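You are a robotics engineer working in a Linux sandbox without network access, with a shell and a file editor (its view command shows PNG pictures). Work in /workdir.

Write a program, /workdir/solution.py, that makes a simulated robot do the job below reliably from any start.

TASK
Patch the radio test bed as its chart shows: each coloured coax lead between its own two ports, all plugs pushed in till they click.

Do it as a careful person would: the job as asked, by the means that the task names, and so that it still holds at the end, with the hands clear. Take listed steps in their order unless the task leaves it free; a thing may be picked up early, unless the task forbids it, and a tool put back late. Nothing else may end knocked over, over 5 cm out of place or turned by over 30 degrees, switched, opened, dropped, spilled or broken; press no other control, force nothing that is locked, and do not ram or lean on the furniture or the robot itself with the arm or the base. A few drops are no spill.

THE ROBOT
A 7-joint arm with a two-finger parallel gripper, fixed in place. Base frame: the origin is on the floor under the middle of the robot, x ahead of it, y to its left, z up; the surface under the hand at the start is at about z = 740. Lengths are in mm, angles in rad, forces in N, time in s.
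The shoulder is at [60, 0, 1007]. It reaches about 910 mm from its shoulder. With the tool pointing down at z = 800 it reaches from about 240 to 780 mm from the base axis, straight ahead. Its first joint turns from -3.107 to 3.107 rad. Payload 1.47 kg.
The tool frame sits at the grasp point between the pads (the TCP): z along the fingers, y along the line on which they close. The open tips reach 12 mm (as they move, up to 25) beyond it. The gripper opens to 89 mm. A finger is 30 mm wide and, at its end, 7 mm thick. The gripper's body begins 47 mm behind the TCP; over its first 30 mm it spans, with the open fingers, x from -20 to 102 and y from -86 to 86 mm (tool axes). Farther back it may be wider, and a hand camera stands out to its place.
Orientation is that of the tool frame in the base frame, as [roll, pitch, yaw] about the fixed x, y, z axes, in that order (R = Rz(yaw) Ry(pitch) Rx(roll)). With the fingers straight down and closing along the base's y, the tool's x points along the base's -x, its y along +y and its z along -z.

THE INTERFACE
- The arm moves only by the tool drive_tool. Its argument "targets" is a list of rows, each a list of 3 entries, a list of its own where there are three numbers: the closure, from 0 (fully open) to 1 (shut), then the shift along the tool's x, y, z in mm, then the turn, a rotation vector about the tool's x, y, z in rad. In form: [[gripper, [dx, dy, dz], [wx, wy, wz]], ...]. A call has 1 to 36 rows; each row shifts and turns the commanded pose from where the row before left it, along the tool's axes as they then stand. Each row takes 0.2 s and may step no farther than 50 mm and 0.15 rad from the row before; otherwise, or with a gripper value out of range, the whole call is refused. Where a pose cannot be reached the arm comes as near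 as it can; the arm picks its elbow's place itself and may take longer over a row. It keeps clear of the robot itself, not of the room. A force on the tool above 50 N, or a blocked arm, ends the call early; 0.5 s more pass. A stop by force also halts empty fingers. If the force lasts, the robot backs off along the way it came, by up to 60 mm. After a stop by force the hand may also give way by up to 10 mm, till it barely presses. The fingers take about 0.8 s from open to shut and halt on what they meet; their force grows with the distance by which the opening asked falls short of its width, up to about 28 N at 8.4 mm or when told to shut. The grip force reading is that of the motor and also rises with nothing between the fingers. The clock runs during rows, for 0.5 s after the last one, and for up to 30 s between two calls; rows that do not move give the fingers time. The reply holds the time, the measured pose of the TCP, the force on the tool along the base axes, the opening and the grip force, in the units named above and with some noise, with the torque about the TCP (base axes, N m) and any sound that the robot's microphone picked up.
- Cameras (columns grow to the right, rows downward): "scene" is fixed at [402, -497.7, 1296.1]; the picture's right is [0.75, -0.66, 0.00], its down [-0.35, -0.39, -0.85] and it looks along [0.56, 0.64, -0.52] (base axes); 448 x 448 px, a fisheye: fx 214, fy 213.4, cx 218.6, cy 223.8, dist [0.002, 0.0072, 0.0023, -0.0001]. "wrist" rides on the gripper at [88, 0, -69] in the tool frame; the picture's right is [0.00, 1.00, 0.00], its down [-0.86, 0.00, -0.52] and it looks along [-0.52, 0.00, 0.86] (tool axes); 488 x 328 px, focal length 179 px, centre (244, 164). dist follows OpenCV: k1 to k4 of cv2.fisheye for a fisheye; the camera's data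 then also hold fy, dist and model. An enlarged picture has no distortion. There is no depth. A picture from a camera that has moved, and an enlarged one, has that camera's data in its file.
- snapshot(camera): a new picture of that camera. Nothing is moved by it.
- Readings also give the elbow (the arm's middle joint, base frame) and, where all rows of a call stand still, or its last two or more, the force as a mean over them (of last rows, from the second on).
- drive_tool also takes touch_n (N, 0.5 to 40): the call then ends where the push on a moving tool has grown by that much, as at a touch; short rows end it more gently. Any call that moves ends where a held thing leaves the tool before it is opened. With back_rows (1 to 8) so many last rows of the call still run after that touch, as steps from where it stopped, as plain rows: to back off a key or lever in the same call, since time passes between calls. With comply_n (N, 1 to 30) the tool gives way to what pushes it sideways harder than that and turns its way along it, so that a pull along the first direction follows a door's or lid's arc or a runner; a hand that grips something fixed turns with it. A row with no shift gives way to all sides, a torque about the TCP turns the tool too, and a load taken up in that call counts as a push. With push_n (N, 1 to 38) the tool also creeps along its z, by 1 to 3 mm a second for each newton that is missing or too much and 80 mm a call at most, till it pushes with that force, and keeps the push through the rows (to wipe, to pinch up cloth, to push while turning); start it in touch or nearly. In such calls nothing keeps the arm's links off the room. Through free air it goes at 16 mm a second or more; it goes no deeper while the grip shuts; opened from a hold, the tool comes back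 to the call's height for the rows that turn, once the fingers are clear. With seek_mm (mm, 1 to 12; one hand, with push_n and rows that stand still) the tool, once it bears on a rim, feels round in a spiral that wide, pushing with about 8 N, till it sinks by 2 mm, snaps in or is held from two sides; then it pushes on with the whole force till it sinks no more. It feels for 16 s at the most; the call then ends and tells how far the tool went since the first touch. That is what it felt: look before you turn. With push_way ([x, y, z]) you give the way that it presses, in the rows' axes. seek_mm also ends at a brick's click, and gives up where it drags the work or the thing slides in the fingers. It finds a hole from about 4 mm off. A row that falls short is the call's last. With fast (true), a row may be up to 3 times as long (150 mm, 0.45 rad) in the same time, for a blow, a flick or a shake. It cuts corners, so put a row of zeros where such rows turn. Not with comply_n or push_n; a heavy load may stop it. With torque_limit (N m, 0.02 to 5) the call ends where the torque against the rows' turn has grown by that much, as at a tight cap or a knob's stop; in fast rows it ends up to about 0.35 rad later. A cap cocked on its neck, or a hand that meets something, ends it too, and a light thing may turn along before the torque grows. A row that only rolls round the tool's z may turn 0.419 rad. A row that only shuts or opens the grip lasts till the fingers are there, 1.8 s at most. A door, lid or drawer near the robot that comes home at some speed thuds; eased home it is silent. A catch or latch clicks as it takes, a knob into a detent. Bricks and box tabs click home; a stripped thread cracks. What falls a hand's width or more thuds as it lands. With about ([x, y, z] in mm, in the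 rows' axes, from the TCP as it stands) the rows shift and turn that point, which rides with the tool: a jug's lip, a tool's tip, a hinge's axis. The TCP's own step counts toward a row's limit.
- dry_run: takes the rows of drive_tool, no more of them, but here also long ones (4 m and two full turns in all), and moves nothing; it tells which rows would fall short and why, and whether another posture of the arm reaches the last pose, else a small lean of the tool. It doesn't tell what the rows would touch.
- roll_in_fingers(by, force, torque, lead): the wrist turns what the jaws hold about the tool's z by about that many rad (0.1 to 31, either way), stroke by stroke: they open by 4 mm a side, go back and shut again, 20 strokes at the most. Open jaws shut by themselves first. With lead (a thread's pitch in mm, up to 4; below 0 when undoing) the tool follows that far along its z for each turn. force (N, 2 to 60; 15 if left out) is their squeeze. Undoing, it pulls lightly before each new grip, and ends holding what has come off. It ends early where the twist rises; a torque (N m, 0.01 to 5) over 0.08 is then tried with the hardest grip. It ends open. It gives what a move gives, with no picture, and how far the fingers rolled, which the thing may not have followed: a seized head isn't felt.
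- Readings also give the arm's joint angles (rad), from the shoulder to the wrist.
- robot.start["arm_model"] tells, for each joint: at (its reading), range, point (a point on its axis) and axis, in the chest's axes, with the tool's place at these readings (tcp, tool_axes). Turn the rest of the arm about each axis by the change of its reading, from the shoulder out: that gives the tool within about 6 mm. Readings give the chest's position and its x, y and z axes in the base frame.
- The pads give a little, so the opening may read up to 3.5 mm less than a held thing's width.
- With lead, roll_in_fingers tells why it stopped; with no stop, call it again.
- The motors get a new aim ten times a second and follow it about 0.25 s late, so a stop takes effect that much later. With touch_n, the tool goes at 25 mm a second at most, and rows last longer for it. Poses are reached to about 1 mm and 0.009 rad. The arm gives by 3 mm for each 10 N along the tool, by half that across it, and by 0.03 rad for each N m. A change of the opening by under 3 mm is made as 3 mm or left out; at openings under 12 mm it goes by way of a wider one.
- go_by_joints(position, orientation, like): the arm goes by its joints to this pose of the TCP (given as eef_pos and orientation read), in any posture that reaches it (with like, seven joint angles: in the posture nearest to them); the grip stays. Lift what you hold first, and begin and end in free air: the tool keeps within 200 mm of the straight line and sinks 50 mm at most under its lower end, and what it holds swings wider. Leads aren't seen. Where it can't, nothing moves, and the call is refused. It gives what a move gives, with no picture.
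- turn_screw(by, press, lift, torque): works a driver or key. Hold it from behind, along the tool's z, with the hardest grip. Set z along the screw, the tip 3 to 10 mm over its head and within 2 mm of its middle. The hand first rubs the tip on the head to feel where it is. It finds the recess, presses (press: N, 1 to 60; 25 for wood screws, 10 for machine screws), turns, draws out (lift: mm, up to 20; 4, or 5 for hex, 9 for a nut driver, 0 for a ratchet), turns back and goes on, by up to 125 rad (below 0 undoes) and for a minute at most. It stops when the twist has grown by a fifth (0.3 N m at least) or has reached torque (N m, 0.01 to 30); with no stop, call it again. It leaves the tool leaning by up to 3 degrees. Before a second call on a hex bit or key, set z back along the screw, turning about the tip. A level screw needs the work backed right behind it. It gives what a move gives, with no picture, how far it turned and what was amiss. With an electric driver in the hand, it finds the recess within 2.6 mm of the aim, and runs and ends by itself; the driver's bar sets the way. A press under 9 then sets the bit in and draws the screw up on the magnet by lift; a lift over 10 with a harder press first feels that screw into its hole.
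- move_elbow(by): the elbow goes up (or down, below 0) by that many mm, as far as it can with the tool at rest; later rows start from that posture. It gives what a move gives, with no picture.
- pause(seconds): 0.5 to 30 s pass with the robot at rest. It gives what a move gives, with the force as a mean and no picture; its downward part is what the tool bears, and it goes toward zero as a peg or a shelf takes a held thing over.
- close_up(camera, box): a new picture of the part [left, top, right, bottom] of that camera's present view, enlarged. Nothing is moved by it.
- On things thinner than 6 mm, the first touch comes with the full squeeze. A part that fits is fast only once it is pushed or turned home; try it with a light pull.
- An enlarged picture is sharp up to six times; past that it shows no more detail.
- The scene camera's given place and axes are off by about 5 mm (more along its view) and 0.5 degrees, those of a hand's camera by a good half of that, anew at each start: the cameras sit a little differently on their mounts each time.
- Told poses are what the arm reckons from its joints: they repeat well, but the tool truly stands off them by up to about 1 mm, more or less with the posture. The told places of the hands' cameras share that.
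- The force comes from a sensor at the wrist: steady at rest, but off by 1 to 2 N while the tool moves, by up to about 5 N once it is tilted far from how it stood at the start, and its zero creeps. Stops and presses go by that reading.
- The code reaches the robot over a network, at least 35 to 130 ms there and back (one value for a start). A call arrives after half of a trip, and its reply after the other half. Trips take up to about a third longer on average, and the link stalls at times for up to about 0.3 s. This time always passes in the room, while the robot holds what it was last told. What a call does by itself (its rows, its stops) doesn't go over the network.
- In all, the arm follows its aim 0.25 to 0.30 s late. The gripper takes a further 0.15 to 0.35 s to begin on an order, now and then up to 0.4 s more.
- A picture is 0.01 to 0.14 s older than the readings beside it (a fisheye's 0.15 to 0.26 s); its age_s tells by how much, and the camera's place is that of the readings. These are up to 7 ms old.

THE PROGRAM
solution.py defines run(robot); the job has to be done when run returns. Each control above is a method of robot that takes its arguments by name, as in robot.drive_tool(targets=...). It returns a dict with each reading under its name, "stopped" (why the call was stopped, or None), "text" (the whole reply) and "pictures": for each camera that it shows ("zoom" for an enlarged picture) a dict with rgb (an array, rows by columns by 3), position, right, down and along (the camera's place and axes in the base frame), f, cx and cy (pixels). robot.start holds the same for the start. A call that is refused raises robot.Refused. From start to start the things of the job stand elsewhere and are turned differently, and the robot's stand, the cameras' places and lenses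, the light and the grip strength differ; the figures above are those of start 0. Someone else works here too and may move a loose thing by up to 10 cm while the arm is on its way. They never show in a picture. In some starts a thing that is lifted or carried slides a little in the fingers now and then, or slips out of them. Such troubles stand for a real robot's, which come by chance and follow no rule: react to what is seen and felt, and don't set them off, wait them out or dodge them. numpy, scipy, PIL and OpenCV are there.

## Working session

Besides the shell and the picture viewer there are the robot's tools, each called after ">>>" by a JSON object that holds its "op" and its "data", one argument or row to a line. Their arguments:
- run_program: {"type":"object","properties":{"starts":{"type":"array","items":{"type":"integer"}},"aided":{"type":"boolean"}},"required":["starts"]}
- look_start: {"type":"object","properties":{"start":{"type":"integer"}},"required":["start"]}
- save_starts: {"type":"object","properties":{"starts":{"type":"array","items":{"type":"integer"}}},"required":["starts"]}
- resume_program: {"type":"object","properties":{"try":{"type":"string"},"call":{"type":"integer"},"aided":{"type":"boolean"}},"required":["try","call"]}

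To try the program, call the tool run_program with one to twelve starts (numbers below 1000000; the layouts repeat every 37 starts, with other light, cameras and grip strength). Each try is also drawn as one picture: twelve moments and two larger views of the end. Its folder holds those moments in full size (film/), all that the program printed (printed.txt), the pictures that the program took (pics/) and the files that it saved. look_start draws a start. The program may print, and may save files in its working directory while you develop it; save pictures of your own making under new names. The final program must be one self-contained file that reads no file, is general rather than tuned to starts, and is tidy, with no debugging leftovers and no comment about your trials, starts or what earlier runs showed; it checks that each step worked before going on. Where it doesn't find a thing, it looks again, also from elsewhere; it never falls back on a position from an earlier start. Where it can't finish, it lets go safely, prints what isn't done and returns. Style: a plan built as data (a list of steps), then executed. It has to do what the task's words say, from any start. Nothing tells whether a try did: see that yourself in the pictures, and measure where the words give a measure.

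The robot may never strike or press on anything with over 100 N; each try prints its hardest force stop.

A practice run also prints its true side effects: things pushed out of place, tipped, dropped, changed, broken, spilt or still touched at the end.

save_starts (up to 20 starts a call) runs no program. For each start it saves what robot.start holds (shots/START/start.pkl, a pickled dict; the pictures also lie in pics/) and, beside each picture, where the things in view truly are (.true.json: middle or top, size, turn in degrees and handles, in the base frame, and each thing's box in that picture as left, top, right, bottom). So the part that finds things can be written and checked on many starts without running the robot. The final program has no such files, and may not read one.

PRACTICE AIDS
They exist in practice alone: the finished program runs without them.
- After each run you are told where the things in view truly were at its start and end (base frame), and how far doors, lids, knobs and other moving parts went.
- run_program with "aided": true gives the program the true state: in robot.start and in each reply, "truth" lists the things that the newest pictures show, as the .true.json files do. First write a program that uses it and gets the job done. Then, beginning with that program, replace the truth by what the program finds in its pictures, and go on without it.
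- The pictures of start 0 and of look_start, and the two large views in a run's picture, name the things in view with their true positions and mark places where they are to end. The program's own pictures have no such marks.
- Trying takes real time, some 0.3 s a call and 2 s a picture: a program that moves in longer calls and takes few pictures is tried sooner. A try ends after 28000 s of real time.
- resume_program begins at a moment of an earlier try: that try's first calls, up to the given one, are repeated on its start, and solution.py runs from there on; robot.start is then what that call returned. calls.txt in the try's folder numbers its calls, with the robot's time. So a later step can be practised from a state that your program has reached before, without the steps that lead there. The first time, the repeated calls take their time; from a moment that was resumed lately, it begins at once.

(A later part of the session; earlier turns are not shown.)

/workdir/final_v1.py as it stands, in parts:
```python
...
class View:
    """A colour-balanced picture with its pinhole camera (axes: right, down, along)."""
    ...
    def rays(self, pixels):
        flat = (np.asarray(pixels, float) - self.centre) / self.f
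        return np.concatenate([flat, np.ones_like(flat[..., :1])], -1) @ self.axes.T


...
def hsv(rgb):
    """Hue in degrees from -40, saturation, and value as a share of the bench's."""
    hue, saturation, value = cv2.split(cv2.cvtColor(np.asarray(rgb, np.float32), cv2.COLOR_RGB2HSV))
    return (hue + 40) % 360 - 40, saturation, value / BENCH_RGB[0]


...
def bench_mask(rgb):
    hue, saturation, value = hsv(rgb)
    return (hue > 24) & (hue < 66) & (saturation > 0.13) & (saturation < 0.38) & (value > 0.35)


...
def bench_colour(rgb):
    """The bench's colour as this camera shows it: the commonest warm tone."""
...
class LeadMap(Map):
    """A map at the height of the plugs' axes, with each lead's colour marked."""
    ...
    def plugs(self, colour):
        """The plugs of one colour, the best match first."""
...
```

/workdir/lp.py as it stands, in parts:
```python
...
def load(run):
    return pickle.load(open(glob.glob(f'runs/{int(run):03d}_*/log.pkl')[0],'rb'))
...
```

View /workdir/runs/028_start34/film.png

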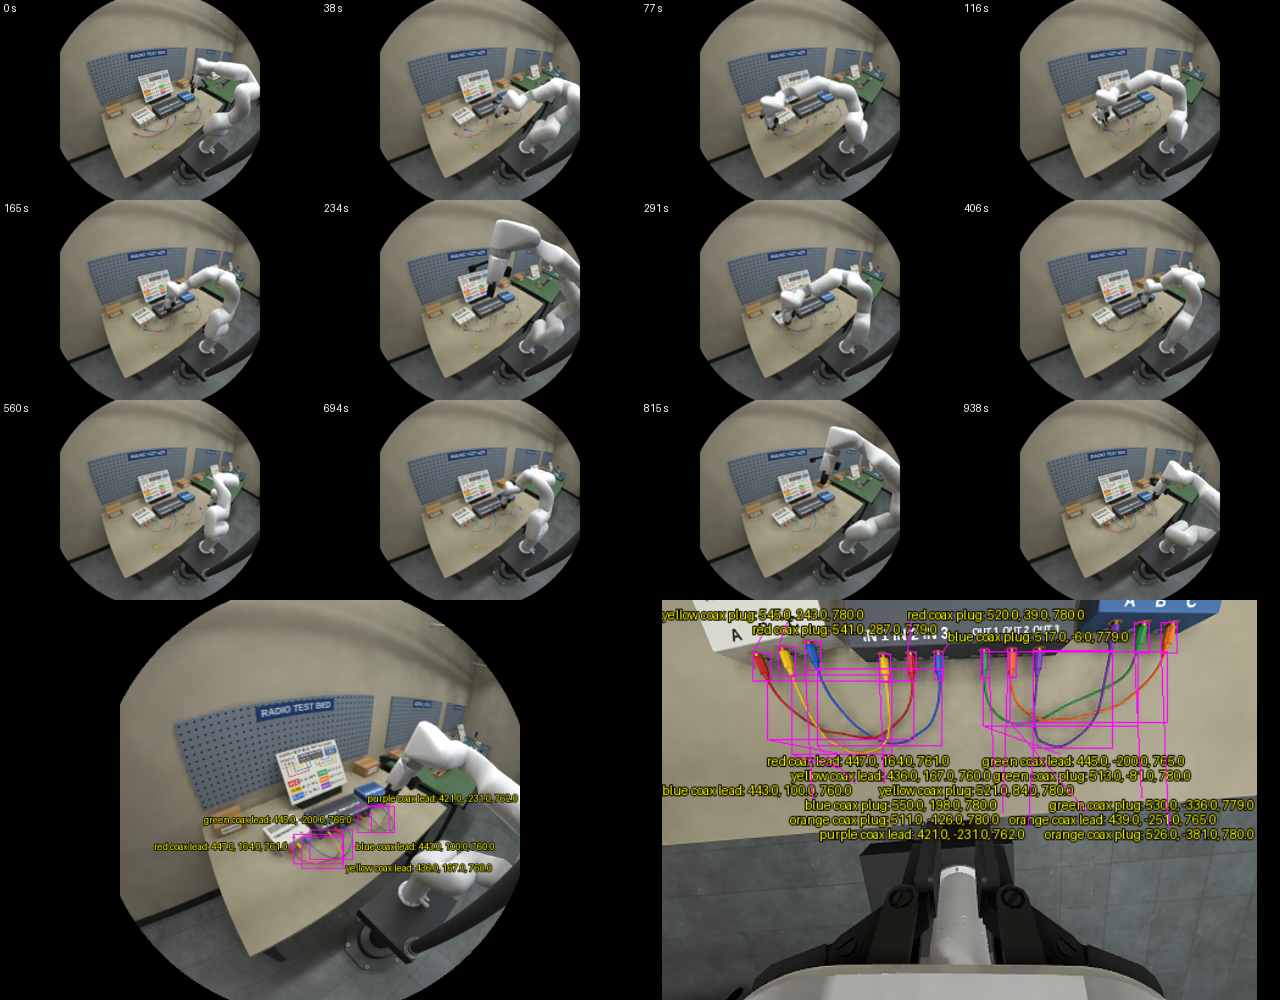

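```bash
cd /workdir/runs && ls 028_start24 028_start24/film; ls 028_start24/pics | tail -20; ls 028_start24/pics | head -60; tail -30 028_start24/calls.txt | cut -c1-160
```

```text
028_start24:
calls.txt
film
film.png
pics
printed.txt
solution.py

028_start24/film:
00_0s.png
01_29s.png
02_67s.png
03_96s.png
04_132s.png
05_188s.png
06_235s.png
07_331s.png
08_414s.png
09_515s.png
10_709s.png
11_768s.png
541_zoom.json
541_zoom.png
542_zoom.json
542_zoom.png
558_zoom.json
558_zoom.png
560_zoom.json
560_zoom.png
562_zoom.json
562_zoom.png
564_zoom.json
564_zoom.png
566_zoom.json
566_zoom.png
568_zoom.json
568_zoom.png
570_zoom.json
570_zoom.png
572_zoom.json
572_zoom.png
000_scene.json
000_scene.png
000_wrist.json
000_wrist.png
004_wrist.json
004_wrist.png
006_wrist.json
006_wrist.png
009_zoom.json
009_zoom.png
010_zoom.json
010_zoom.png
014_zoom.json
014_zoom.png
022_wrist.json
022_wrist.png
024_zoom.json
024_zoom.png
025_zoom.json
025_zoom.png
027_zoom.json
027_zoom.png
030_wrist.json
030_wrist.png
032_zoom.json
032_zoom.png
033_zoom.json
033_zoom.png
035_zoom.json
035_zoom.png
038_zoom.json
038_zoom.png
039_zoom.json
039_zoom.png
041_zoom.json
041_zoom.png
044_wrist.json
044_wrist.png
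046_zoom.json
046_zoom.png
047_zoom.json
047_zoom.png
049_zoom.json
049_zoom.png
052_zoom.json
052_zoom.png
053_zoom.json
053_zoom.png
055_zoom.json
055_zoom.png
056_zoom.json
056_zoom.png
057_zoom.json
057_zoom.png
058_zoom.json
058_zoom.png
059_zoom.json
059_zoom.png
060_zoom.json
060_zoom.png
495 730.5 s drive_tool
496 731.8 s drive_tool
497 733.0 s drive_tool
498 734.3 s drive_tool
499 735.6 s drive_tool
500 736.9 s drive_tool
501 738.2 s drive_tool
502 739.4 s drive_tool
503 740.7 s drive_tool
504 742.0 s drive_tool
505 743.3 s drive_tool
506 745.2 s drive_tool
507 747.8 s drive_tool
508 750.5 s drive_tool
509 750.6 s close_up
510 752.1 s drive_tool
511 752.3 s close_up
512 754.4 s drive_tool
513 754.5 s close_up
514 756.0 s drive_tool
515 756.1 s close_up
516 758.0 s drive_tool
517 758.1 s close_up
518 759.6 s drive_tool
519 759.8 s close_up
520 761.9 s drive_tool
521 762.0 s close_up
522 763.5 s drive_tool
523 763.6 s close_up
524 767.5 s drive_tool
```

```bash
cd /workdir && cat > endsheet.py <<'EOF'
import sys, glob, json, numpy as np
from PIL import Image, ImageDraw
run, out, starts = sys.argv[1], sys.argv[2], sys.argv[3:]
W,H=330,222
sheet=Image.new('RGB',(W*5,H*len(starts)))
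for r,s in enumerate(starts):
    z=sorted(glob.glob(f'runs/{run}_start{s}/pics/*_zoom.png'), key=lambda p:int(p.split('/')[-1].split('_')[0]))
    charts=[p for p in z if json.load(open(p[:-3]+'json'))['along'][2]>-0.8]
    for c,p in enumerate([charts[0]]+z[-7::2]):
        sheet.paste(Image.open(p).convert('RGB').resize((W,H),Image.LANCZOS),(c*W,r*H))
    ImageDraw.Draw(sheet).text((4,r*H+4),s,fill=(255,255,0))
sheet.save(out)
EOF
python3 endsheet.py 028 end_a.png 24 25 26 27 28 29 && python3 endsheet.py 028 end_b.png 30 31 32 33 34 35
```

```text
Traceback (most recent call last):
  File "/workdir/endsheet.py", line 9, in <module>
    for c,p in enumerate([charts[0]]+z[-7::2]):
                          ~~~~~~^^^
IndexError: list index out of range
```

View /workdir/end_a.png

```text
The path /workdir/end_a.png does not exist. Please provide a valid path.
```

View /workdir/end_b.png

```text
The path /workdir/end_b.png does not exist. Please provide a valid path.
```

```bash
cd /workdir && cat runs/028_start24/pics/055_zoom.json; echo; python3 - <<'EOF'
import glob, json
z=sorted(glob.glob('runs/028_start24/pics/*_zoom.json'))[:26]
for p in z: print(p[-13:], json.load(open(p))['along'])
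EOF
```

```text
{"position": [207.3, 562.0, 1327.6], "right": [0.9693, -0.2457, 0.0001], "down": [-0.2273, -0.8966, 0.3803], "along": [-0.0933, -0.3686, -0.9248], "f": 663.1, "cx": 539.8, "cy": 581.8, "age_s": 0.123}
009_zoom.json [-0.1076, -0.1565, -0.9819]
010_zoom.json [-0.1076, -0.1563, -0.9819]
014_zoom.json [-0.0864, -0.5058, -0.8584]
024_zoom.json [-0.0388, -0.2321, -0.9719]
025_zoom.json [-0.0387, -0.232, -0.9719]
027_zoom.json [-0.0385, -0.232, -0.9719]
032_zoom.json [-0.1084, -0.2126, -0.9712]
033_zoom.json [-0.1084, -0.2124, -0.9712]
035_zoom.json [-0.1082, -0.2126, -0.9712]
038_zoom.json [-0.1623, -0.176, -0.9709]
039_zoom.json [-0.1623, -0.176, -0.9709]
041_zoom.json [-0.1624, -0.1765, -0.9708]
046_zoom.json [-0.2123, -0.1123, -0.9707]
047_zoom.json [-0.2122, -0.1123, -0.9707]
049_zoom.json [-0.212, -0.1129, -0.9708]
052_zoom.json [0.3619, 0.4393, -0.8222]
053_zoom.json [0.3618, 0.4393, -0.8223]
055_zoom.json [-0.0933, -0.3686, -0.9248]
056_zoom.json [-0.0934, -0.3685, -0.9249]
057_zoom.json [-0.0934, -0.3685, -0.9249]
058_zoom.json [-0.0934, -0.3685, -0.9249]
059_zoom.json [-0.0934, -0.3685, -0.9249]
060_zoom.json [-0.0933, -0.3685, -0.9249]
063_zoom.json [-0.3103, -0.2216, -0.9245]
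064_zoom.json [-0.3102, -0.2217, -0.9245]
065_zoom.json [-0.3103, -0.2217, -0.9245]
```

```bash
cd /workdir && sed -i "s/charts=\[p for p in z if json.load(open(p\[:-3\]+'json'))\['along'\]\[2\]>-0.8\]/charts=[p for p in z if (lambda j: np.dot(j['along'][:2], j['position'][:2])>150 and j['position'][2]>1050)(json.load(open(p[:-3]+'json')))]/" endsheet.py && python3 endsheet.py 028 end_a.png 24 25 26 27 28 29 && python3 endsheet.py 028 end_b.png 30 31 32 33 34 35
```

```text
(no output)
```

View /workdir/end_a.png

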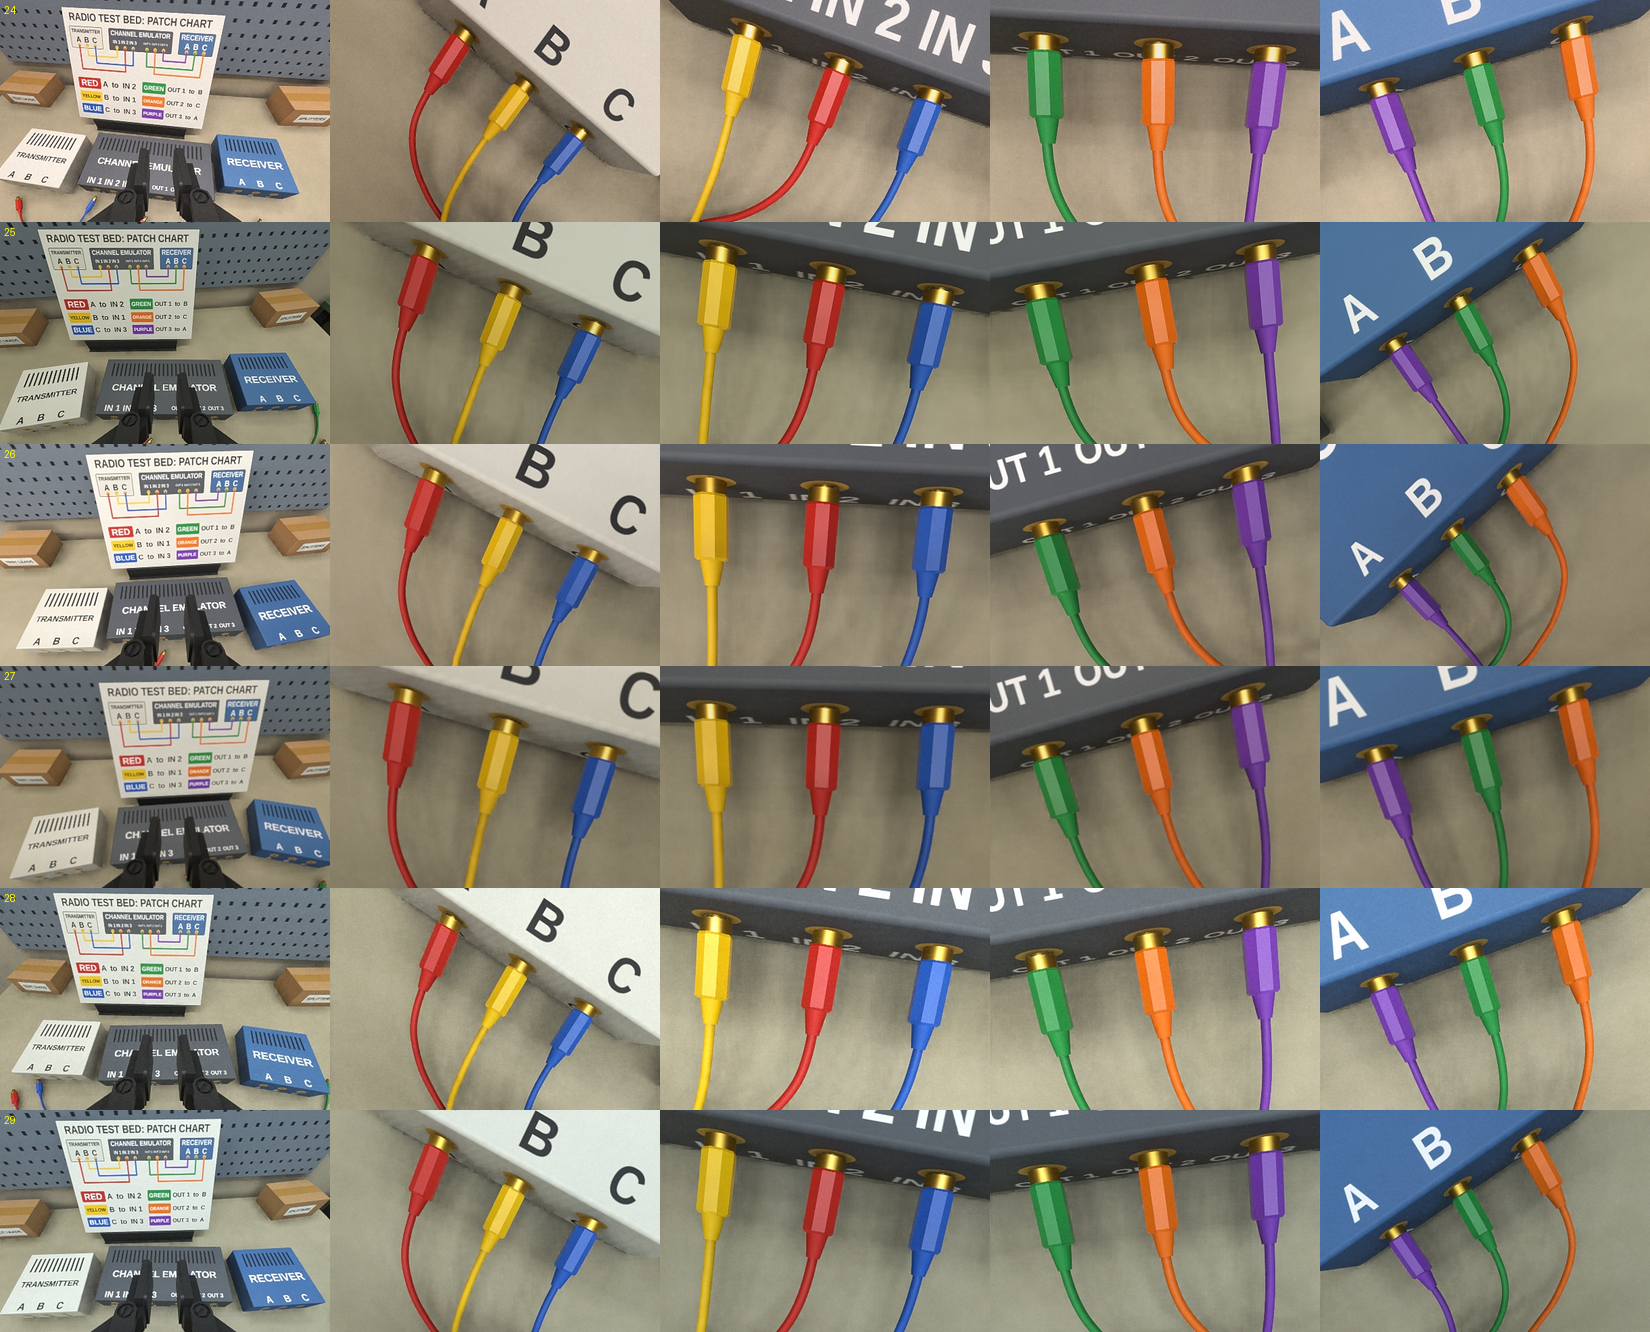

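View /workdir/end_b.png

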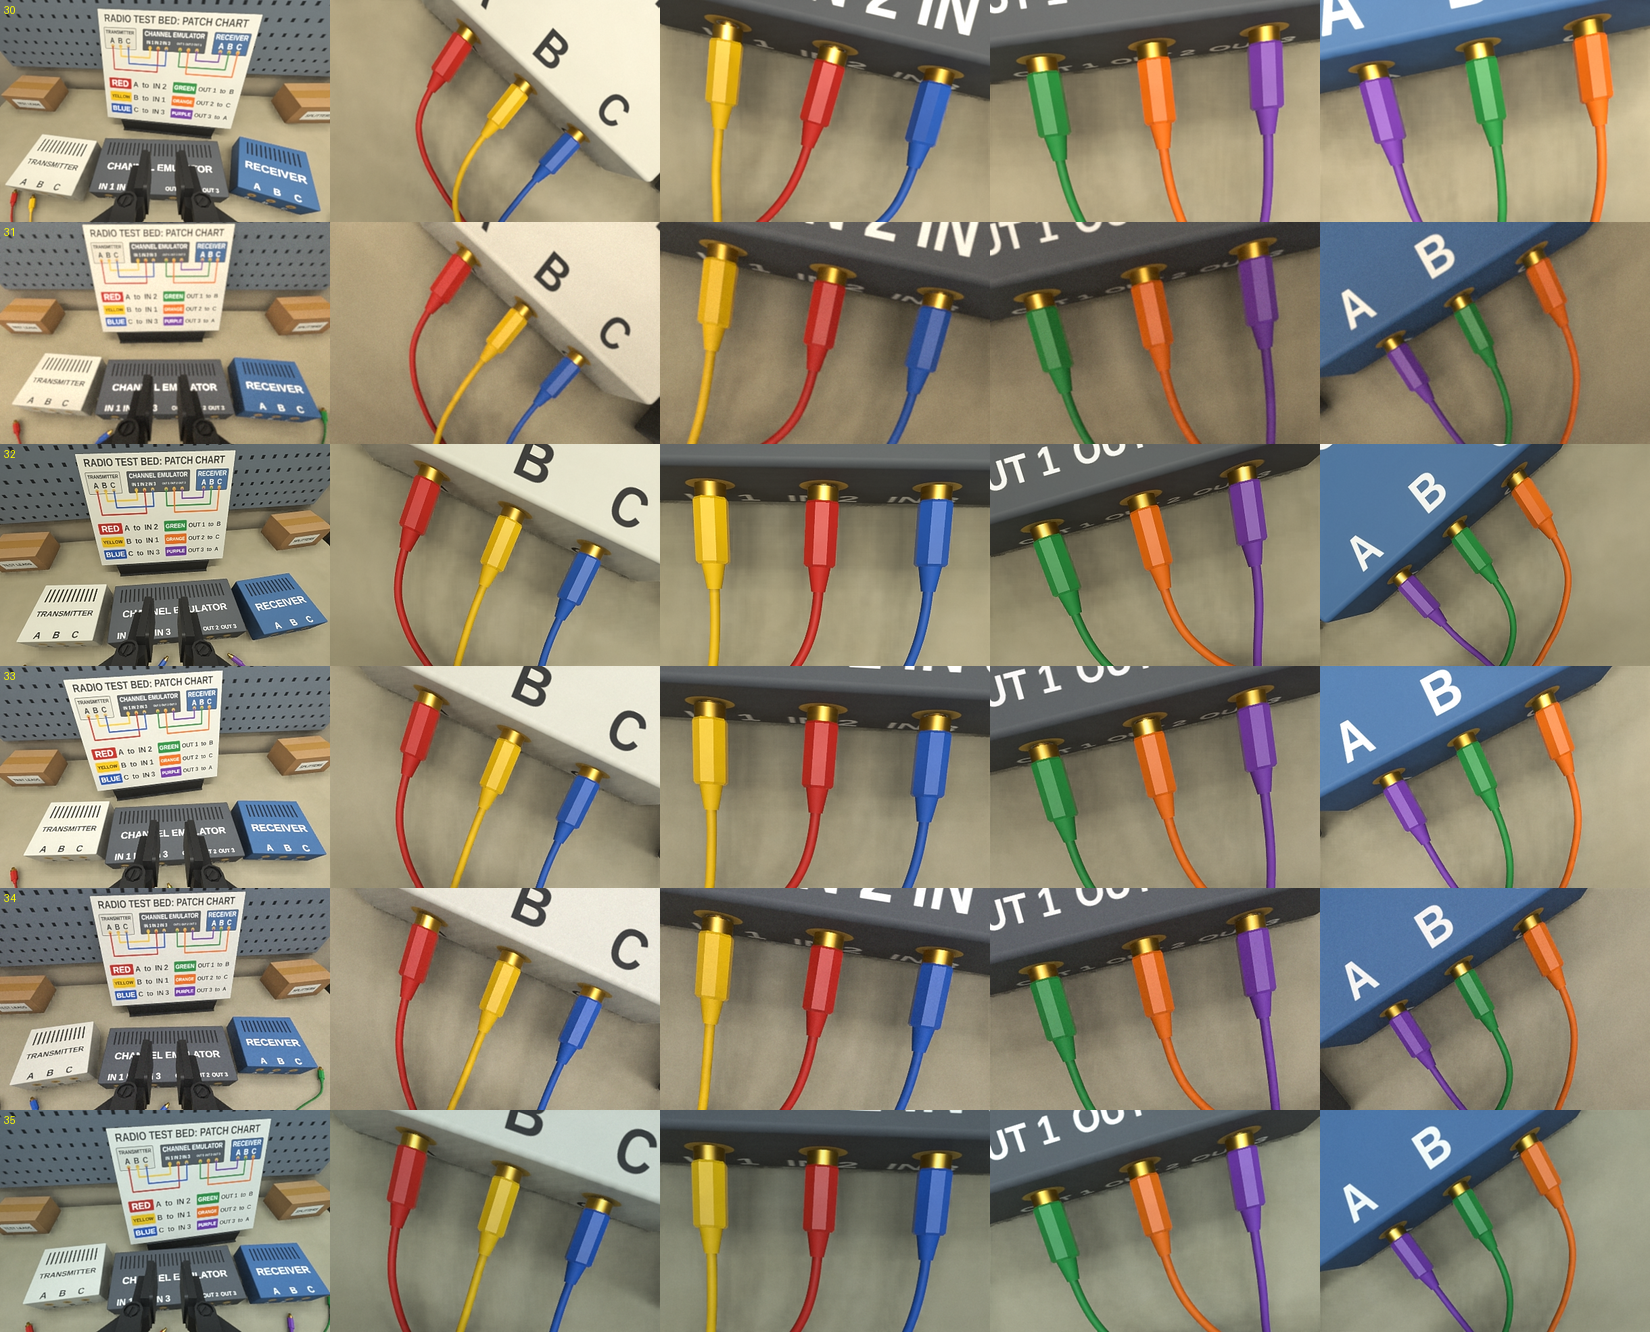

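```bash
cd /workdir/runs && for s in $(seq 24 35); do echo -n "$s: snapshots at "; grep snapshot 028_start$s/calls.txt | awk '{printf "%s(%ss) ", $1, $2}'; echo " | other: $(awk '{print $4}' 028_start$s/calls.txt | sort | uniq -c | tr -s ' \n' ' ')"; done; head -5 028_start30/calls.txt; cat 028_start30/printed.txt; grep -vh "^[0-9]* [0-9.]* s [a-z_]*$" 028_start*/calls.txt | sort | uniq -c | head
```

```text
24: snapshots at 3(7.7s) 5(12.3s) 17(34.2s) 24(42.1s) 36(53.8s) 407(605.3s) 414(613.2s)  | other:  185 close_up 331 drive_tool 1 go_by_joints 7 snapshot 
25: snapshots at 3(7.4s) 15(28.4s) 22(35.1s) 34(46.0s)  | other:  178 close_up 367 drive_tool 2 go_by_joints 4 snapshot 
26: snapshots at 3(8.3s) 5(13.1s) 17(33.4s) 24(41.3s) 36(52.3s) 176(245.1s) 183(253.0s) 212(289.4s) 219(297.4s)  | other:  184 close_up 378 drive_tool 1 go_by_joints 9 snapshot 
27: snapshots at 4(6.6s) 6(12.1s) 18(35.3s) 25(43.2s) 37(54.2s)  | other:  145 close_up 306 drive_tool 1 go_by_joints 5 snapshot 
28: snapshots at 3(7.1s) 5(11.7s) 17(31.9s) 24(39.9s) 36(51.0s)  | other:  181 close_up 353 drive_tool 5 snapshot 
29: snapshots at 3(7.1s) 15(28.7s) 22(36.6s) 34(47.4s)  | other:  145 close_up 314 drive_tool 2 go_by_joints 4 snapshot 
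30: snapshots at 3(8.4s) 15(29.5s) 22(37.6s) 34(49.0s) 228(332.2s) 235(340.3s) 265(377.1s) 272(385.3s) 413(584.4s) 420(592.5s)  | other:  236 close_up 433 drive_tool 1 go_by_joints 10 snapshot 
31: snapshots at 4(6.3s) 16(27.5s) 23(34.1s) 35(44.8s) 434(614.6s) 448(627.9s) 465(644.8s) 477(656.0s)  | other:  207 close_up 350 drive_tool 2 go_by_joints 8 snapshot 
32: snapshots at 3(8.2s) 5(13.5s) 17(34.2s) 24(42.0s) 36(52.5s)  | other:  171 close_up 352 drive_tool 1 go_by_joints 5 snapshot 
33: snapshots at 3(8.0s) 15(31.7s) 22(40.0s) 34(51.5s)  | other:  145 close_up 306 drive_tool 4 snapshot 
34: snapshots at 3(8.5s) 15(29.1s) 22(35.6s) 34(46.5s) 148(181.8s) 155(188.2s) 184(212.1s) 191(218.6s) 368(447.6s) 375(454.0s) 586(767.6s) 593(774.0s) 615(796.4s) 622(802.8s)  | other:  269 close_up 428 drive_tool 4 go_by_joints 14 snapshot 
35: snapshots at 3(7.9s) 15(30.6s) 22(38.6s) 34(49.7s)  | other:  171 close_up 352 drive_tool 1 go_by_joints 4 snapshot 
1 2.0 s drive_tool
2 8.3 s drive_tool
3 8.4 s snapshot
4 12.6 s drive_tool
5 12.7 s close_up
All leads are plugged in as the chart shows.
```

>>> {"op": "run_program", "data": {
  "starts": [36]
}}

```text
start 36: the program ran to its end; ended at 749 s after 487 calls; force stops 0; side effects: none; picture: runs/029_start36/film.png
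truly, at the start (base frame, mm): red coax lead middle [243.0, 409.0, 744.0]; red coax plug middle [179.0, 571.0, 747.0], turned -9.0 degrees; red coax plug middle [402.0, 334.0, 746.0], turned -87.0 degrees; yellow coax lead middle [142.0, 320.0, 742.0]; yellow coax plug middle [83.0, 487.0, 746.0], turned -9.0 degrees; yellow coax plug middle [296.0, 233.0, 746.0], turned -91.0 degrees; blue coax lead middle [221.0, 478.0, 743.0]; blue coax plug middle [114.0, 619.0, 746.0], turned 8.0 degrees; blue coax plug middle [394.0, 442.0, 746.0], turned -72.0 degrees; green coax lead middle [576.0, 191.0, 743.0]; green coax plug middle [490.0, 349.0, 746.0], turned -1.0 degrees; green coax plug middle [739.0, 129.0, 746.0], turned -82.0 degrees; orange coax lead middle [398.0, 97.0, 743.0]; orange coax plug middle [356.0, 269.0, 746.0], turned -14.0 degrees; orange coax plug middle [544.0, -5.0, 746.0], turned -96.0 degrees; purple coax lead middle [631.0, 91.0, 743.0]
truly, at the end (base frame, mm): red coax lead middle [270.0, 478.0, 765.0]; red coax plug middle [219.0, 619.0, 779.0], turned -40.0 degrees; red coax plug middle [423.0, 456.0, 780.0], turned -42.0 degrees; yellow coax lead middle [259.0, 464.0, 763.0]; yellow coax plug middle [252.0, 590.0, 780.0], turned -42.0 degrees; yellow coax plug middle [389.0, 485.0, 780.0], turned -41.0 degrees; blue coax lead middle [315.0, 425.0, 762.0]; blue coax plug middle [286.0, 560.0, 780.0], turned -42.0 degrees; blue coax plug middle [457.0, 426.0, 780.0], turned -41.0 degrees; green coax lead middle [561.0, 230.0, 765.0]; green coax plug middle [514.0, 377.0, 780.0], turned -40.0 degrees; green coax plug middle [706.0, 202.0, 779.0], turned -43.0 degrees; orange coax lead middle [592.0, 201.0, 771.0]; orange coax plug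 middle [548.0, 348.0, 780.0], turned -40.0 degrees; orange coax plug middle [740.0, 172.0, 780.0], turned -41.0 degrees; purple coax lead middle [561.0, 200.0, 760.0]
All leads are plugged in as the chart shows.
```

```bash
cd /workdir && md5sum solution.py runs/028_start24/solution.py runs/029_start36/solution.py && python3 endsheet.py 029 end_c.png 36 && grep snapshot runs/029_start36/calls.txt | awk '{printf "%s(%ss) ", $1, $2}'; echo
python3 - <<'EOF'
# calls leading up to each mid-job re-measurement
import re
for s in (24,26,30,31,34):
    L=[l.split() for l in open(f'/workdir/runs/028_start{s}/calls.txt')]
    snaps=[i for i,l in enumerate(L) if l[3]=='snapshot' and float(l[1])>70]
    firsts=[i for k,i in enumerate(snaps) if k==0 or i-snaps[k-1]>16]
    for i in firsts:
        seg=L[max(0,i-34):i+1]
        t=[float(l[1]) for l in seg]
        print(s, 'call',L[i][0], 't',L[i][1], ' '.join(f"{l[3][0]}{b-a:.1f}" for l,a,b in zip(seg[1:],t,t[1:])))
EOF
```

```text
6d70f1ae642081f74e396059b9c8cfe6  solution.py
6d70f1ae642081f74e396059b9c8cfe6  runs/028_start24/solution.py
6d70f1ae642081f74e396059b9c8cfe6  runs/029_start36/solution.py
4(6.6s) 6(12.0s) 18(32.6s) 25(40.7s) 37(52.2s) 
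24 call 407 t 605.3 d1.3 d1.2 d1.3 d1.3 d1.7 d2.7 d5.9 c0.1 c0.1 c0.1 c0.2 c0.1 c0.1 d2.2 c0.1 c0.1 c0.1 c0.2 c0.1 c0.1 d3.0 c0.1 c0.1 c0.2 c0.1 c0.1 c0.2 d4.6 c0.1 d1.4 d3.1 g1.5 d1.1 s0.1
26 call 176 t 245.1 d2.8 c0.1 c0.1 d2.9 d1.2 d1.2 d1.2 d1.2 d1.2 d1.2 d1.2 d1.2 d1.2 d1.2 d1.6 d2.5 d3.4 c0.1 c0.1 c0.0 c0.1 c0.1 c0.0 d4.0 c0.1 d1.5 d3.1 d1.6 d1.2 d1.2 d1.2 d2.7 d3.4 s0.1
26 call 212 t 289.4 c0.1 d1.4 c0.1 d3.8 s0.1 d2.5 c0.1 c0.1 d1.4 c0.1 d2.0 c0.0 c0.1 d1.5 c0.0 d3.8 c0.1 c0.1 c0.0 c0.1 c0.1 c0.1 d3.9 c0.1 d1.6 d4.0 d1.9 d1.2 d1.2 d1.8 d1.6 d3.9 d3.1 s0.0
30 call 228 t 332.2 d5.9 c0.2 c0.1 d2.9 d1.3 d1.2 d1.3 d1.2 d1.2 d1.3 d1.2 d1.3 d1.2 d1.6 d2.7 d3.4 c0.1 c0.1 c0.2 c0.1 c0.1 c0.2 d3.6 c0.1 d1.4 d1.5 d1.0 d3.1 d1.5 d1.2 d1.7 d2.6 d3.6 s0.1
30 call 265 t 377.1 d1.5 c0.1 d3.8 s0.1 d2.6 c0.1 c0.1 d1.5 c0.1 d2.1 c0.1 c0.1 d1.5 c0.1 d4.6 c0.1 c0.1 c0.1 c0.2 c0.1 c0.1 d3.6 c0.1 d1.4 d1.4 d1.1 d3.1 d1.3 d1.3 d1.2 d2.5 d2.6 d3.5 s0.1
30 call 413 t 584.4 c0.1 c0.1 c0.1 c0.1 c0.1 d3.3 c0.1 d1.5 d1.1 d4.0 d2.0 d1.3 d1.2 d1.9 d4.2 d7.2 c0.1 c0.1 d3.0 d1.2 d1.4 d1.3 d1.2 d1.3 d1.2 d1.2 d1.3 d1.2 d1.2 d1.4 d1.6 d2.7 d3.5 s0.1
31 call 434 t 614.6 d1.2 d1.2 d1.8 d4.2 d7.3 c0.1 c0.0 d3.0 d1.2 d1.2 d1.2 d1.3 d1.2 d1.2 d1.2 d1.2 d1.2 d1.2 d1.2 d1.2 d1.6 d2.7 d3.6 c0.0 c0.1 c0.1 c0.1 c0.0 c0.1 d4.4 c0.1 d1.3 d3.4 s0.1
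31 call 465 t 644.8 d1.3 d3.4 s0.1 d2.5 c0.1 c0.1 d1.5 c0.0 d2.2 c0.1 c0.1 d1.4 c0.1 d2.6 g1.6 d1.0 s0.0 d2.4 c0.1 c0.1 d1.4 c0.1 d3.0 c0.1 c0.0 c0.1 c0.1 c0.0 c0.1 d4.5 c0.1 d1.3 d3.4 s0.1
34 call 148 t 181.8 d1.2 d1.1 d1.2 d1.1 d1.2 d1.1 d1.2 d1.1 d1.2 d1.1 d1.2 d1.6 d2.5 d2.9 c0.1 c0.0 c0.1 c0.1 c0.0 c0.0 d2.7 g1.8 d0.9 c0.1 c0.0 c0.1 c0.0 c0.1 c0.0 d4.8 c0.0 d1.3 d2.2 s0.0
34 call 184 t 212.1 c0.0 d1.4 c0.0 d2.6 s0.0 d2.5 c0.1 c0.1 d1.4 c0.1 d2.2 c0.1 c0.1 d1.3 c0.1 d4.5 c0.1 c0.0 c0.1 c0.0 c0.1 c0.1 d2.5 c0.1 c0.0 c0.1 c0.0 c0.1 c0.0 d4.7 c0.0 d1.3 d2.2 s0.0
34 call 368 t 447.6 c0.1 c0.0 c0.1 c0.1 d3.4 c0.0 d1.5 d0.9 d4.0 d2.0 d1.1 d1.2 d1.5 d4.1 d3.2 c0.1 c0.1 d2.8 d1.1 d1.2 d1.2 d1.1 d1.1 d1.2 d1.2 d1.1 d1.2 d1.1 d1.2 d1.1 d1.4 d2.5 d3.0 s0.0
34 call 586 t 767.6 d1.0 d3.9 d2.1 d1.1 d1.2 d1.5 d4.1 d6.5 c0.0 c0.1 d2.7 d1.2 d1.2 d1.1 d1.2 d1.1 d1.2 d1.1 d1.2 d1.1 d1.6 d2.5 d4.6 c0.1 c0.1 c0.0 c0.1 c0.0 c0.1 d5.0 c0.0 d1.3 d3.7 s0.1
34 call 615 t 796.4 d5.0 c0.0 d1.3 d3.7 s0.1 d2.3 c0.0 c0.1 d1.4 c0.0 d2.6 s0.0 d2.5 c0.0 c0.1 d1.4 c0.0 d2.2 c0.0 c0.1 d1.4 c0.0 d4.6 c0.0 c0.1 c0.0 c0.1 c0.0 c0.1 d4.7 c0.0 d1.3 d3.8 s0.0
```

View /workdir/end_c.png

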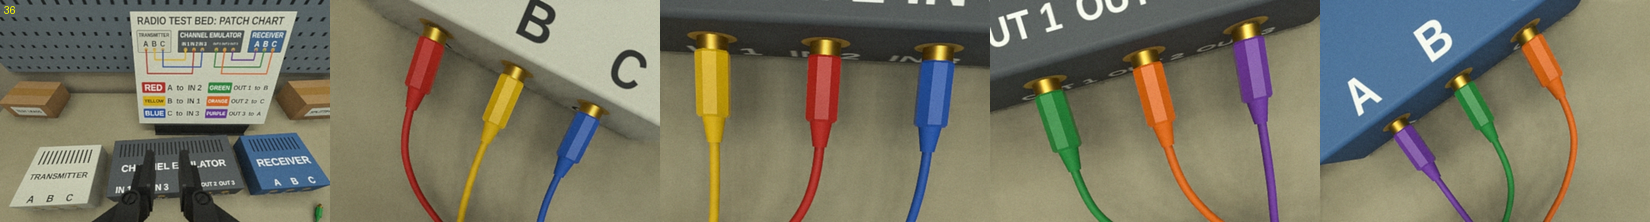

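```bash
cd /workdir && python3 - <<'EOF'
import glob
from PIL import Image, ImageDraw
cases=[(24,407),(26,176),(26,212),(30,228),(30,265),(31,434),(31,465),(34,148),(34,184),(34,586),(34,615)]
W,H=400,269
sheet=Image.new('RGB',(W*4,H*3))
for k,(s,call) in enumerate(cases):
    L=[l.split() for l in open(f'runs/028_start{s}/calls.txt')]
    pics=sorted((p for p in glob.glob(f'runs/028_start{s}/pics/*.png') if not p.split('/')[-1].startswith('000')), key=lambda p:int(p.split('/')[-1].split('_')[0]))
    shots=[l for l in L if l[3] in ('close_up','snapshot')]
    assert len(shots)==len(pics),(len(shots),len(pics))
    i=[int(l[0]) for l in shots].index(call)-1
    sheet.paste(Image.open(pics[i]).convert('RGB').resize((W,H),Image.LANCZOS),(k%4*W,k//4*H))
    ImageDraw.Draw(sheet).text((k%4*W+4,k//4*H+4),f'start {s} call {shots[i][0]}',fill=(0,0,0))
sheet.save('retries.png')
EOF
```

```text
(no output)
```

View /workdir/retries.png

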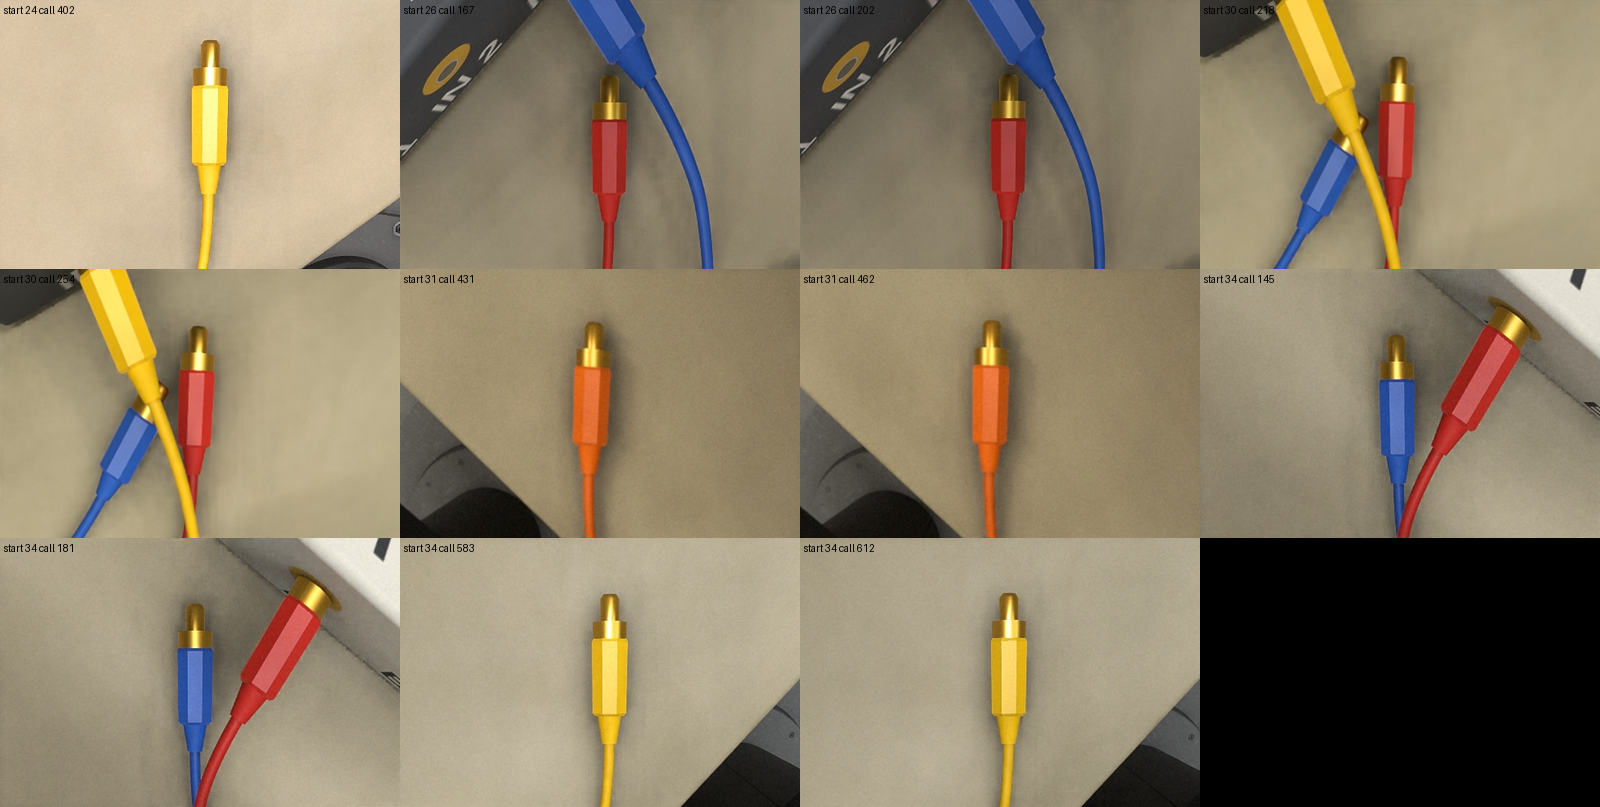

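```bash
cd /workdir && cat > replay28.py <<'EOF'
import glob, json, numpy as np, importlib.util
from PIL import Image
import final_v1 as S
def load(p, gain):
    j=json.load(open(p[:-3]+'json')); rgb=np.asarray(Image.open(p).convert('RGB'),np.float32)
    return S.View((rgb*gain).astype(np.float32), np.array(j['position']), np.column_stack([j['right'],j['down'],j['along']]), j['f'], np.array([j['cx'],j['cy']])-0.5)
def shots(s):
    L=[l.split() for l in open(f'runs/028_start{s}/calls.txt')]
    pics=sorted((p for p in glob.glob(f'runs/028_start{s}/pics/*.png') if not p.split('/')[-1].startswith('000')), key=lambda p:int(p.split('/')[-1].split('_')[0]))
    sh=[l for l in L if l[3] in ('close_up','snapshot')]
    return {int(l[0]):(l[3],p) for l,p in zip(sh,pics)}
if __name__=='__main__':
  for s,call,colour in [(24,402,'yellow'),(31,431,'orange'),(31,462,'orange'),(34,583,'yellow'),(34,612,'yellow')]:
    sh=shots(s)
    first=[p for c,(k,p) in sh.items() if k=='snapshot' and c<8][-1]
    v=load(first,1); gain=S.BENCH_RGB/S.bench_colour(v.rgb[:S.FREE_ROWS])
    v=load(sh[call][1],gain)
    ray=v.rays(np.array(v.rgb.shape[1::-1])/2); mid=v.position+ray*(746.3-v.position[2])/ray[2]
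    flat=S.LeadMap([v],mid,0.0,(70,70),0.5)
    h,sat,val=S.hsv(v.rgb)
    print(s,call,'gain',gain.round(2),'mid',mid.round(0),'bench hsv',np.median(h).round(1),np.median(sat).round(3),np.median(val).round(2),'bench share',S.bench_mask(v.rgb).mean().round(2))
    for p in flat.plugs(colour): print('   plug',p.middle.round(1),round(np.degrees(p.heading),1))
EOF
python3 replay28.py
```

```text
24 402 gain [0.87 0.9  0.9 ] mid [303. 324. 746.] bench hsv 41.0 0.204 1.06 bench share 0.92
31 431 gain [1.04 1.07 1.18] mid [275.   9. 746.] bench hsv 40.0 0.22 0.88 bench share 0.83
   plug [273.4  12.1 746.3] 41.6
31 462 gain [1.04 1.07 1.18] mid [275.   9. 746.] bench hsv 40.0 0.222 0.89 bench share 0.84
   plug [273.3  12.1 746.3] 41.6
34 583 gain [0.98 0.97 0.97] mid [287.  -0. 746.] bench hsv 41.0 0.211 1.02 bench share 0.88
   plug [284.1  -2.3 746.3] -49.2
34 612 gain [0.98 0.97 0.97] mid [286.  -0. 746.] bench hsv 41.0 0.211 0.96 bench share 0.88
   plug [284.   -2.2 746.3] -49.2
```

```bash
cd /workdir && cat > dbg24.py <<'EOF'
from replay28 import *
import cv2
sh=shots(24)
print([(c,k) for c,(k,p) in sh.items() if 395<c<460])
first=[p for c,(k,p) in sh.items() if k=='snapshot' and c<8][-1]
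v=load(first,1); gain=S.BENCH_RGB/S.bench_colour(v.rgb[:S.FREE_ROWS])
raw=load(sh[402][1],1)
v=load(sh[402][1],gain)
mid=np.array([305.,324,746.3])
flat=S.LeadMap([v],mid,0.14,(70,70),0.5)
h,sat,val=S.hsv(flat.rgb)
col=135
print(np.c_[np.arange(120,160),S.LeadMap([raw],mid,0.14,(70,70),0.5).rgb[120:160,col].round(0),h[120:160,col].round(0),sat[120:160,col].round(2),val[120:160,col].round(2),flat.labels[120:160,col]].tolist())
lab=np.zeros_like(flat.rgb); lab[flat.labels==2]=(255,255,0); lab[flat.labels==1]=(255,128,0)
Image.fromarray(np.clip(np.hstack([flat.rgb,lab]),0,255).astype(np.uint8)).resize((281*4,281*2),Image.NEAREST).save('dbg24.png')
EOF
python3 dbg24.py
```

```text
[(396, 'close_up'), (397, 'close_up'), (398, 'close_up'), (399, 'close_up'), (400, 'close_up'), (402, 'close_up'), (407, 'snapshot'), (409, 'close_up'), (410, 'close_up'), (412, 'close_up'), (414, 'snapshot'), (416, 'close_up'), (417, 'close_up'), (419, 'close_up'), (421, 'close_up'), (422, 'close_up'), (424, 'close_up'), (426, 'close_up'), (427, 'close_up'), (428, 'close_up'), (429, 'close_up'), (430, 'close_up'), (431, 'close_up'), (433, 'close_up'), (434, 'close_up'), (435, 'close_up'), (436, 'close_up'), (437, 'close_up'), (438, 'close_up'), (440, 'close_up'), (441, 'close_up'), (442, 'close_up'), (443, 'close_up'), (444, 'close_up'), (445, 'close_up'), (447, 'close_up'), (458, 'close_up'), (459, 'close_up')]
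[[120.0, 148.0, 129.0, 89.0, 43.0, 0.3700000047683716, 0.73, -1.0], [121.0, 235.0, 198.0, 90.0, 47.0, 0.6000000238418579, 1.16, 2.0], [122.0, 252.0, 207.0, 41.0, 49.0, 0.8299999833106995, 1.25, 2.0], [123.0, 254.0, 206.0, 33.0, 48.0, 0.8700000047683716, 1.26, 2.0], [124.0, 252.0, 205.0, 33.0, 49.0, 0.8700000047683716, 1.25, 2.0], [125.0, 255.0, 209.0, 37.0, 49.0, 0.8500000238418579, 1.26, 2.0], [126.0, 254.0, 207.0, 34.0, 49.0, 0.8600000143051147, 1.26, 2.0], [127.0, 251.0, 205.0, 41.0, 49.0, 0.8299999833106995, 1.24, 2.0], [128.0, 244.0, 223.0, 91.0, 54.0, 0.6200000047683716, 1.21, 2.0], [129.0, 255.0, 252.0, 149.0, 62.0, 0.4099999964237213, 1.28, -1.0], [130.0, 254.0, 251.0, 152.0, 62.0, 0.38999998569488525, 1.28, -1.0], [131.0, 253.0, 252.0, 148.0, 63.0, 0.4099999964237213, 1.28, -1.0], [132.0, 255.0, 254.0, 152.0, 64.0, 0.4000000059604645, 1.29, -1.0], [133.0, 255.0, 254.0, 155.0, 63.0, 0.3799999952316284, 1.29, -1.0], [134.0, 253.0, 251.0, 152.0, 63.0, 0.38999998569488525, 1.28, -1.0], [135.0, 254.0, 252.0, 152.0, 63.0, 0.38999998569488525, 1.28, -1.0], [136.0, 255.0, 252.0, 153.0, 63.0, 0.38999998569488525, 1.28, -1.0], [137.0, 253.0, 250.0, 150.0, 62.0, 0.4000000059604645, 1.27, -1.0], [138.0, 255.0, 252.0, 154.0, 63.0, 0.38999998569488525, 1.28, -1.0], [139.0, 251.0, 240.0, 120.0, 58.0, 0.5, 1.24, 2.0], [140.0, 250.0, 207.0, 50.0, 49.0, 0.800000011920929, 1.24, 2.0], [141.0, 254.0, 208.0, 38.0, 49.0, 0.8399999737739563, 1.26, 2.0], [142.0, 251.0, 205.0, 34.0, 49.0, 0.8600000143051147, 1.24, 2.0], [143.0, 254.0, 207.0, 38.0, 49.0, 0.8500000238418579, 1.26, 2.0], [144.0, 255.0, 210.0, 40.0, 49.0, 0.8399999737739563, 1.26, 2.0], [145.0, 255.0, 209.0, 39.0, 49.0, 0.8399999737739563, 1.26, 2.0], [146.0, 255.0, 209.0, 59.0, 48.0, 0.7599999904632568, 1.26, 2.0], [147.0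, 207.0, 172.0, 90.0, 44.0, 0.550000011920929, 1.02, 2.0], [148.0, 158.0, 139.0, 110.0, 39.0, 0.2800000011920929, 0.78, -1.0], [149.0, 164.0, 147.0, 124.0, 38.0, 0.20999999344348907, 0.81, -1.0], [150.0, 165.0, 149.0, 125.0, 40.0, 0.2199999988079071, 0.82, -1.0], [151.0, 173.0, 156.0, 133.0, 39.0, 0.20999999344348907, 0.86, -1.0], [152.0, 177.0, 161.0, 136.0, 41.0, 0.20000000298023224, 0.88, -1.0], [153.0, 180.0, 165.0, 140.0, 41.0, 0.20000000298023224, 0.89, -1.0], [154.0, 184.0, 169.0, 143.0, 42.0, 0.20000000298023224, 0.91, -1.0], [155.0, 190.0, 172.0, 147.0, 40.0, 0.20000000298023224, 0.94, -1.0], [156.0, 194.0, 176.0, 150.0, 40.0, 0.20000000298023224, 0.96, -1.0], [157.0, 196.0, 178.0, 152.0, 40.0, 0.20000000298023224, 0.97, -1.0], [158.0, 198.0, 180.0, 154.0, 40.0, 0.20000000298023224, 0.98, -1.0], [159.0, 202.0, 182.0, 155.0, 39.0, 0.20000000298023224, 1.0, -1.0]]
```

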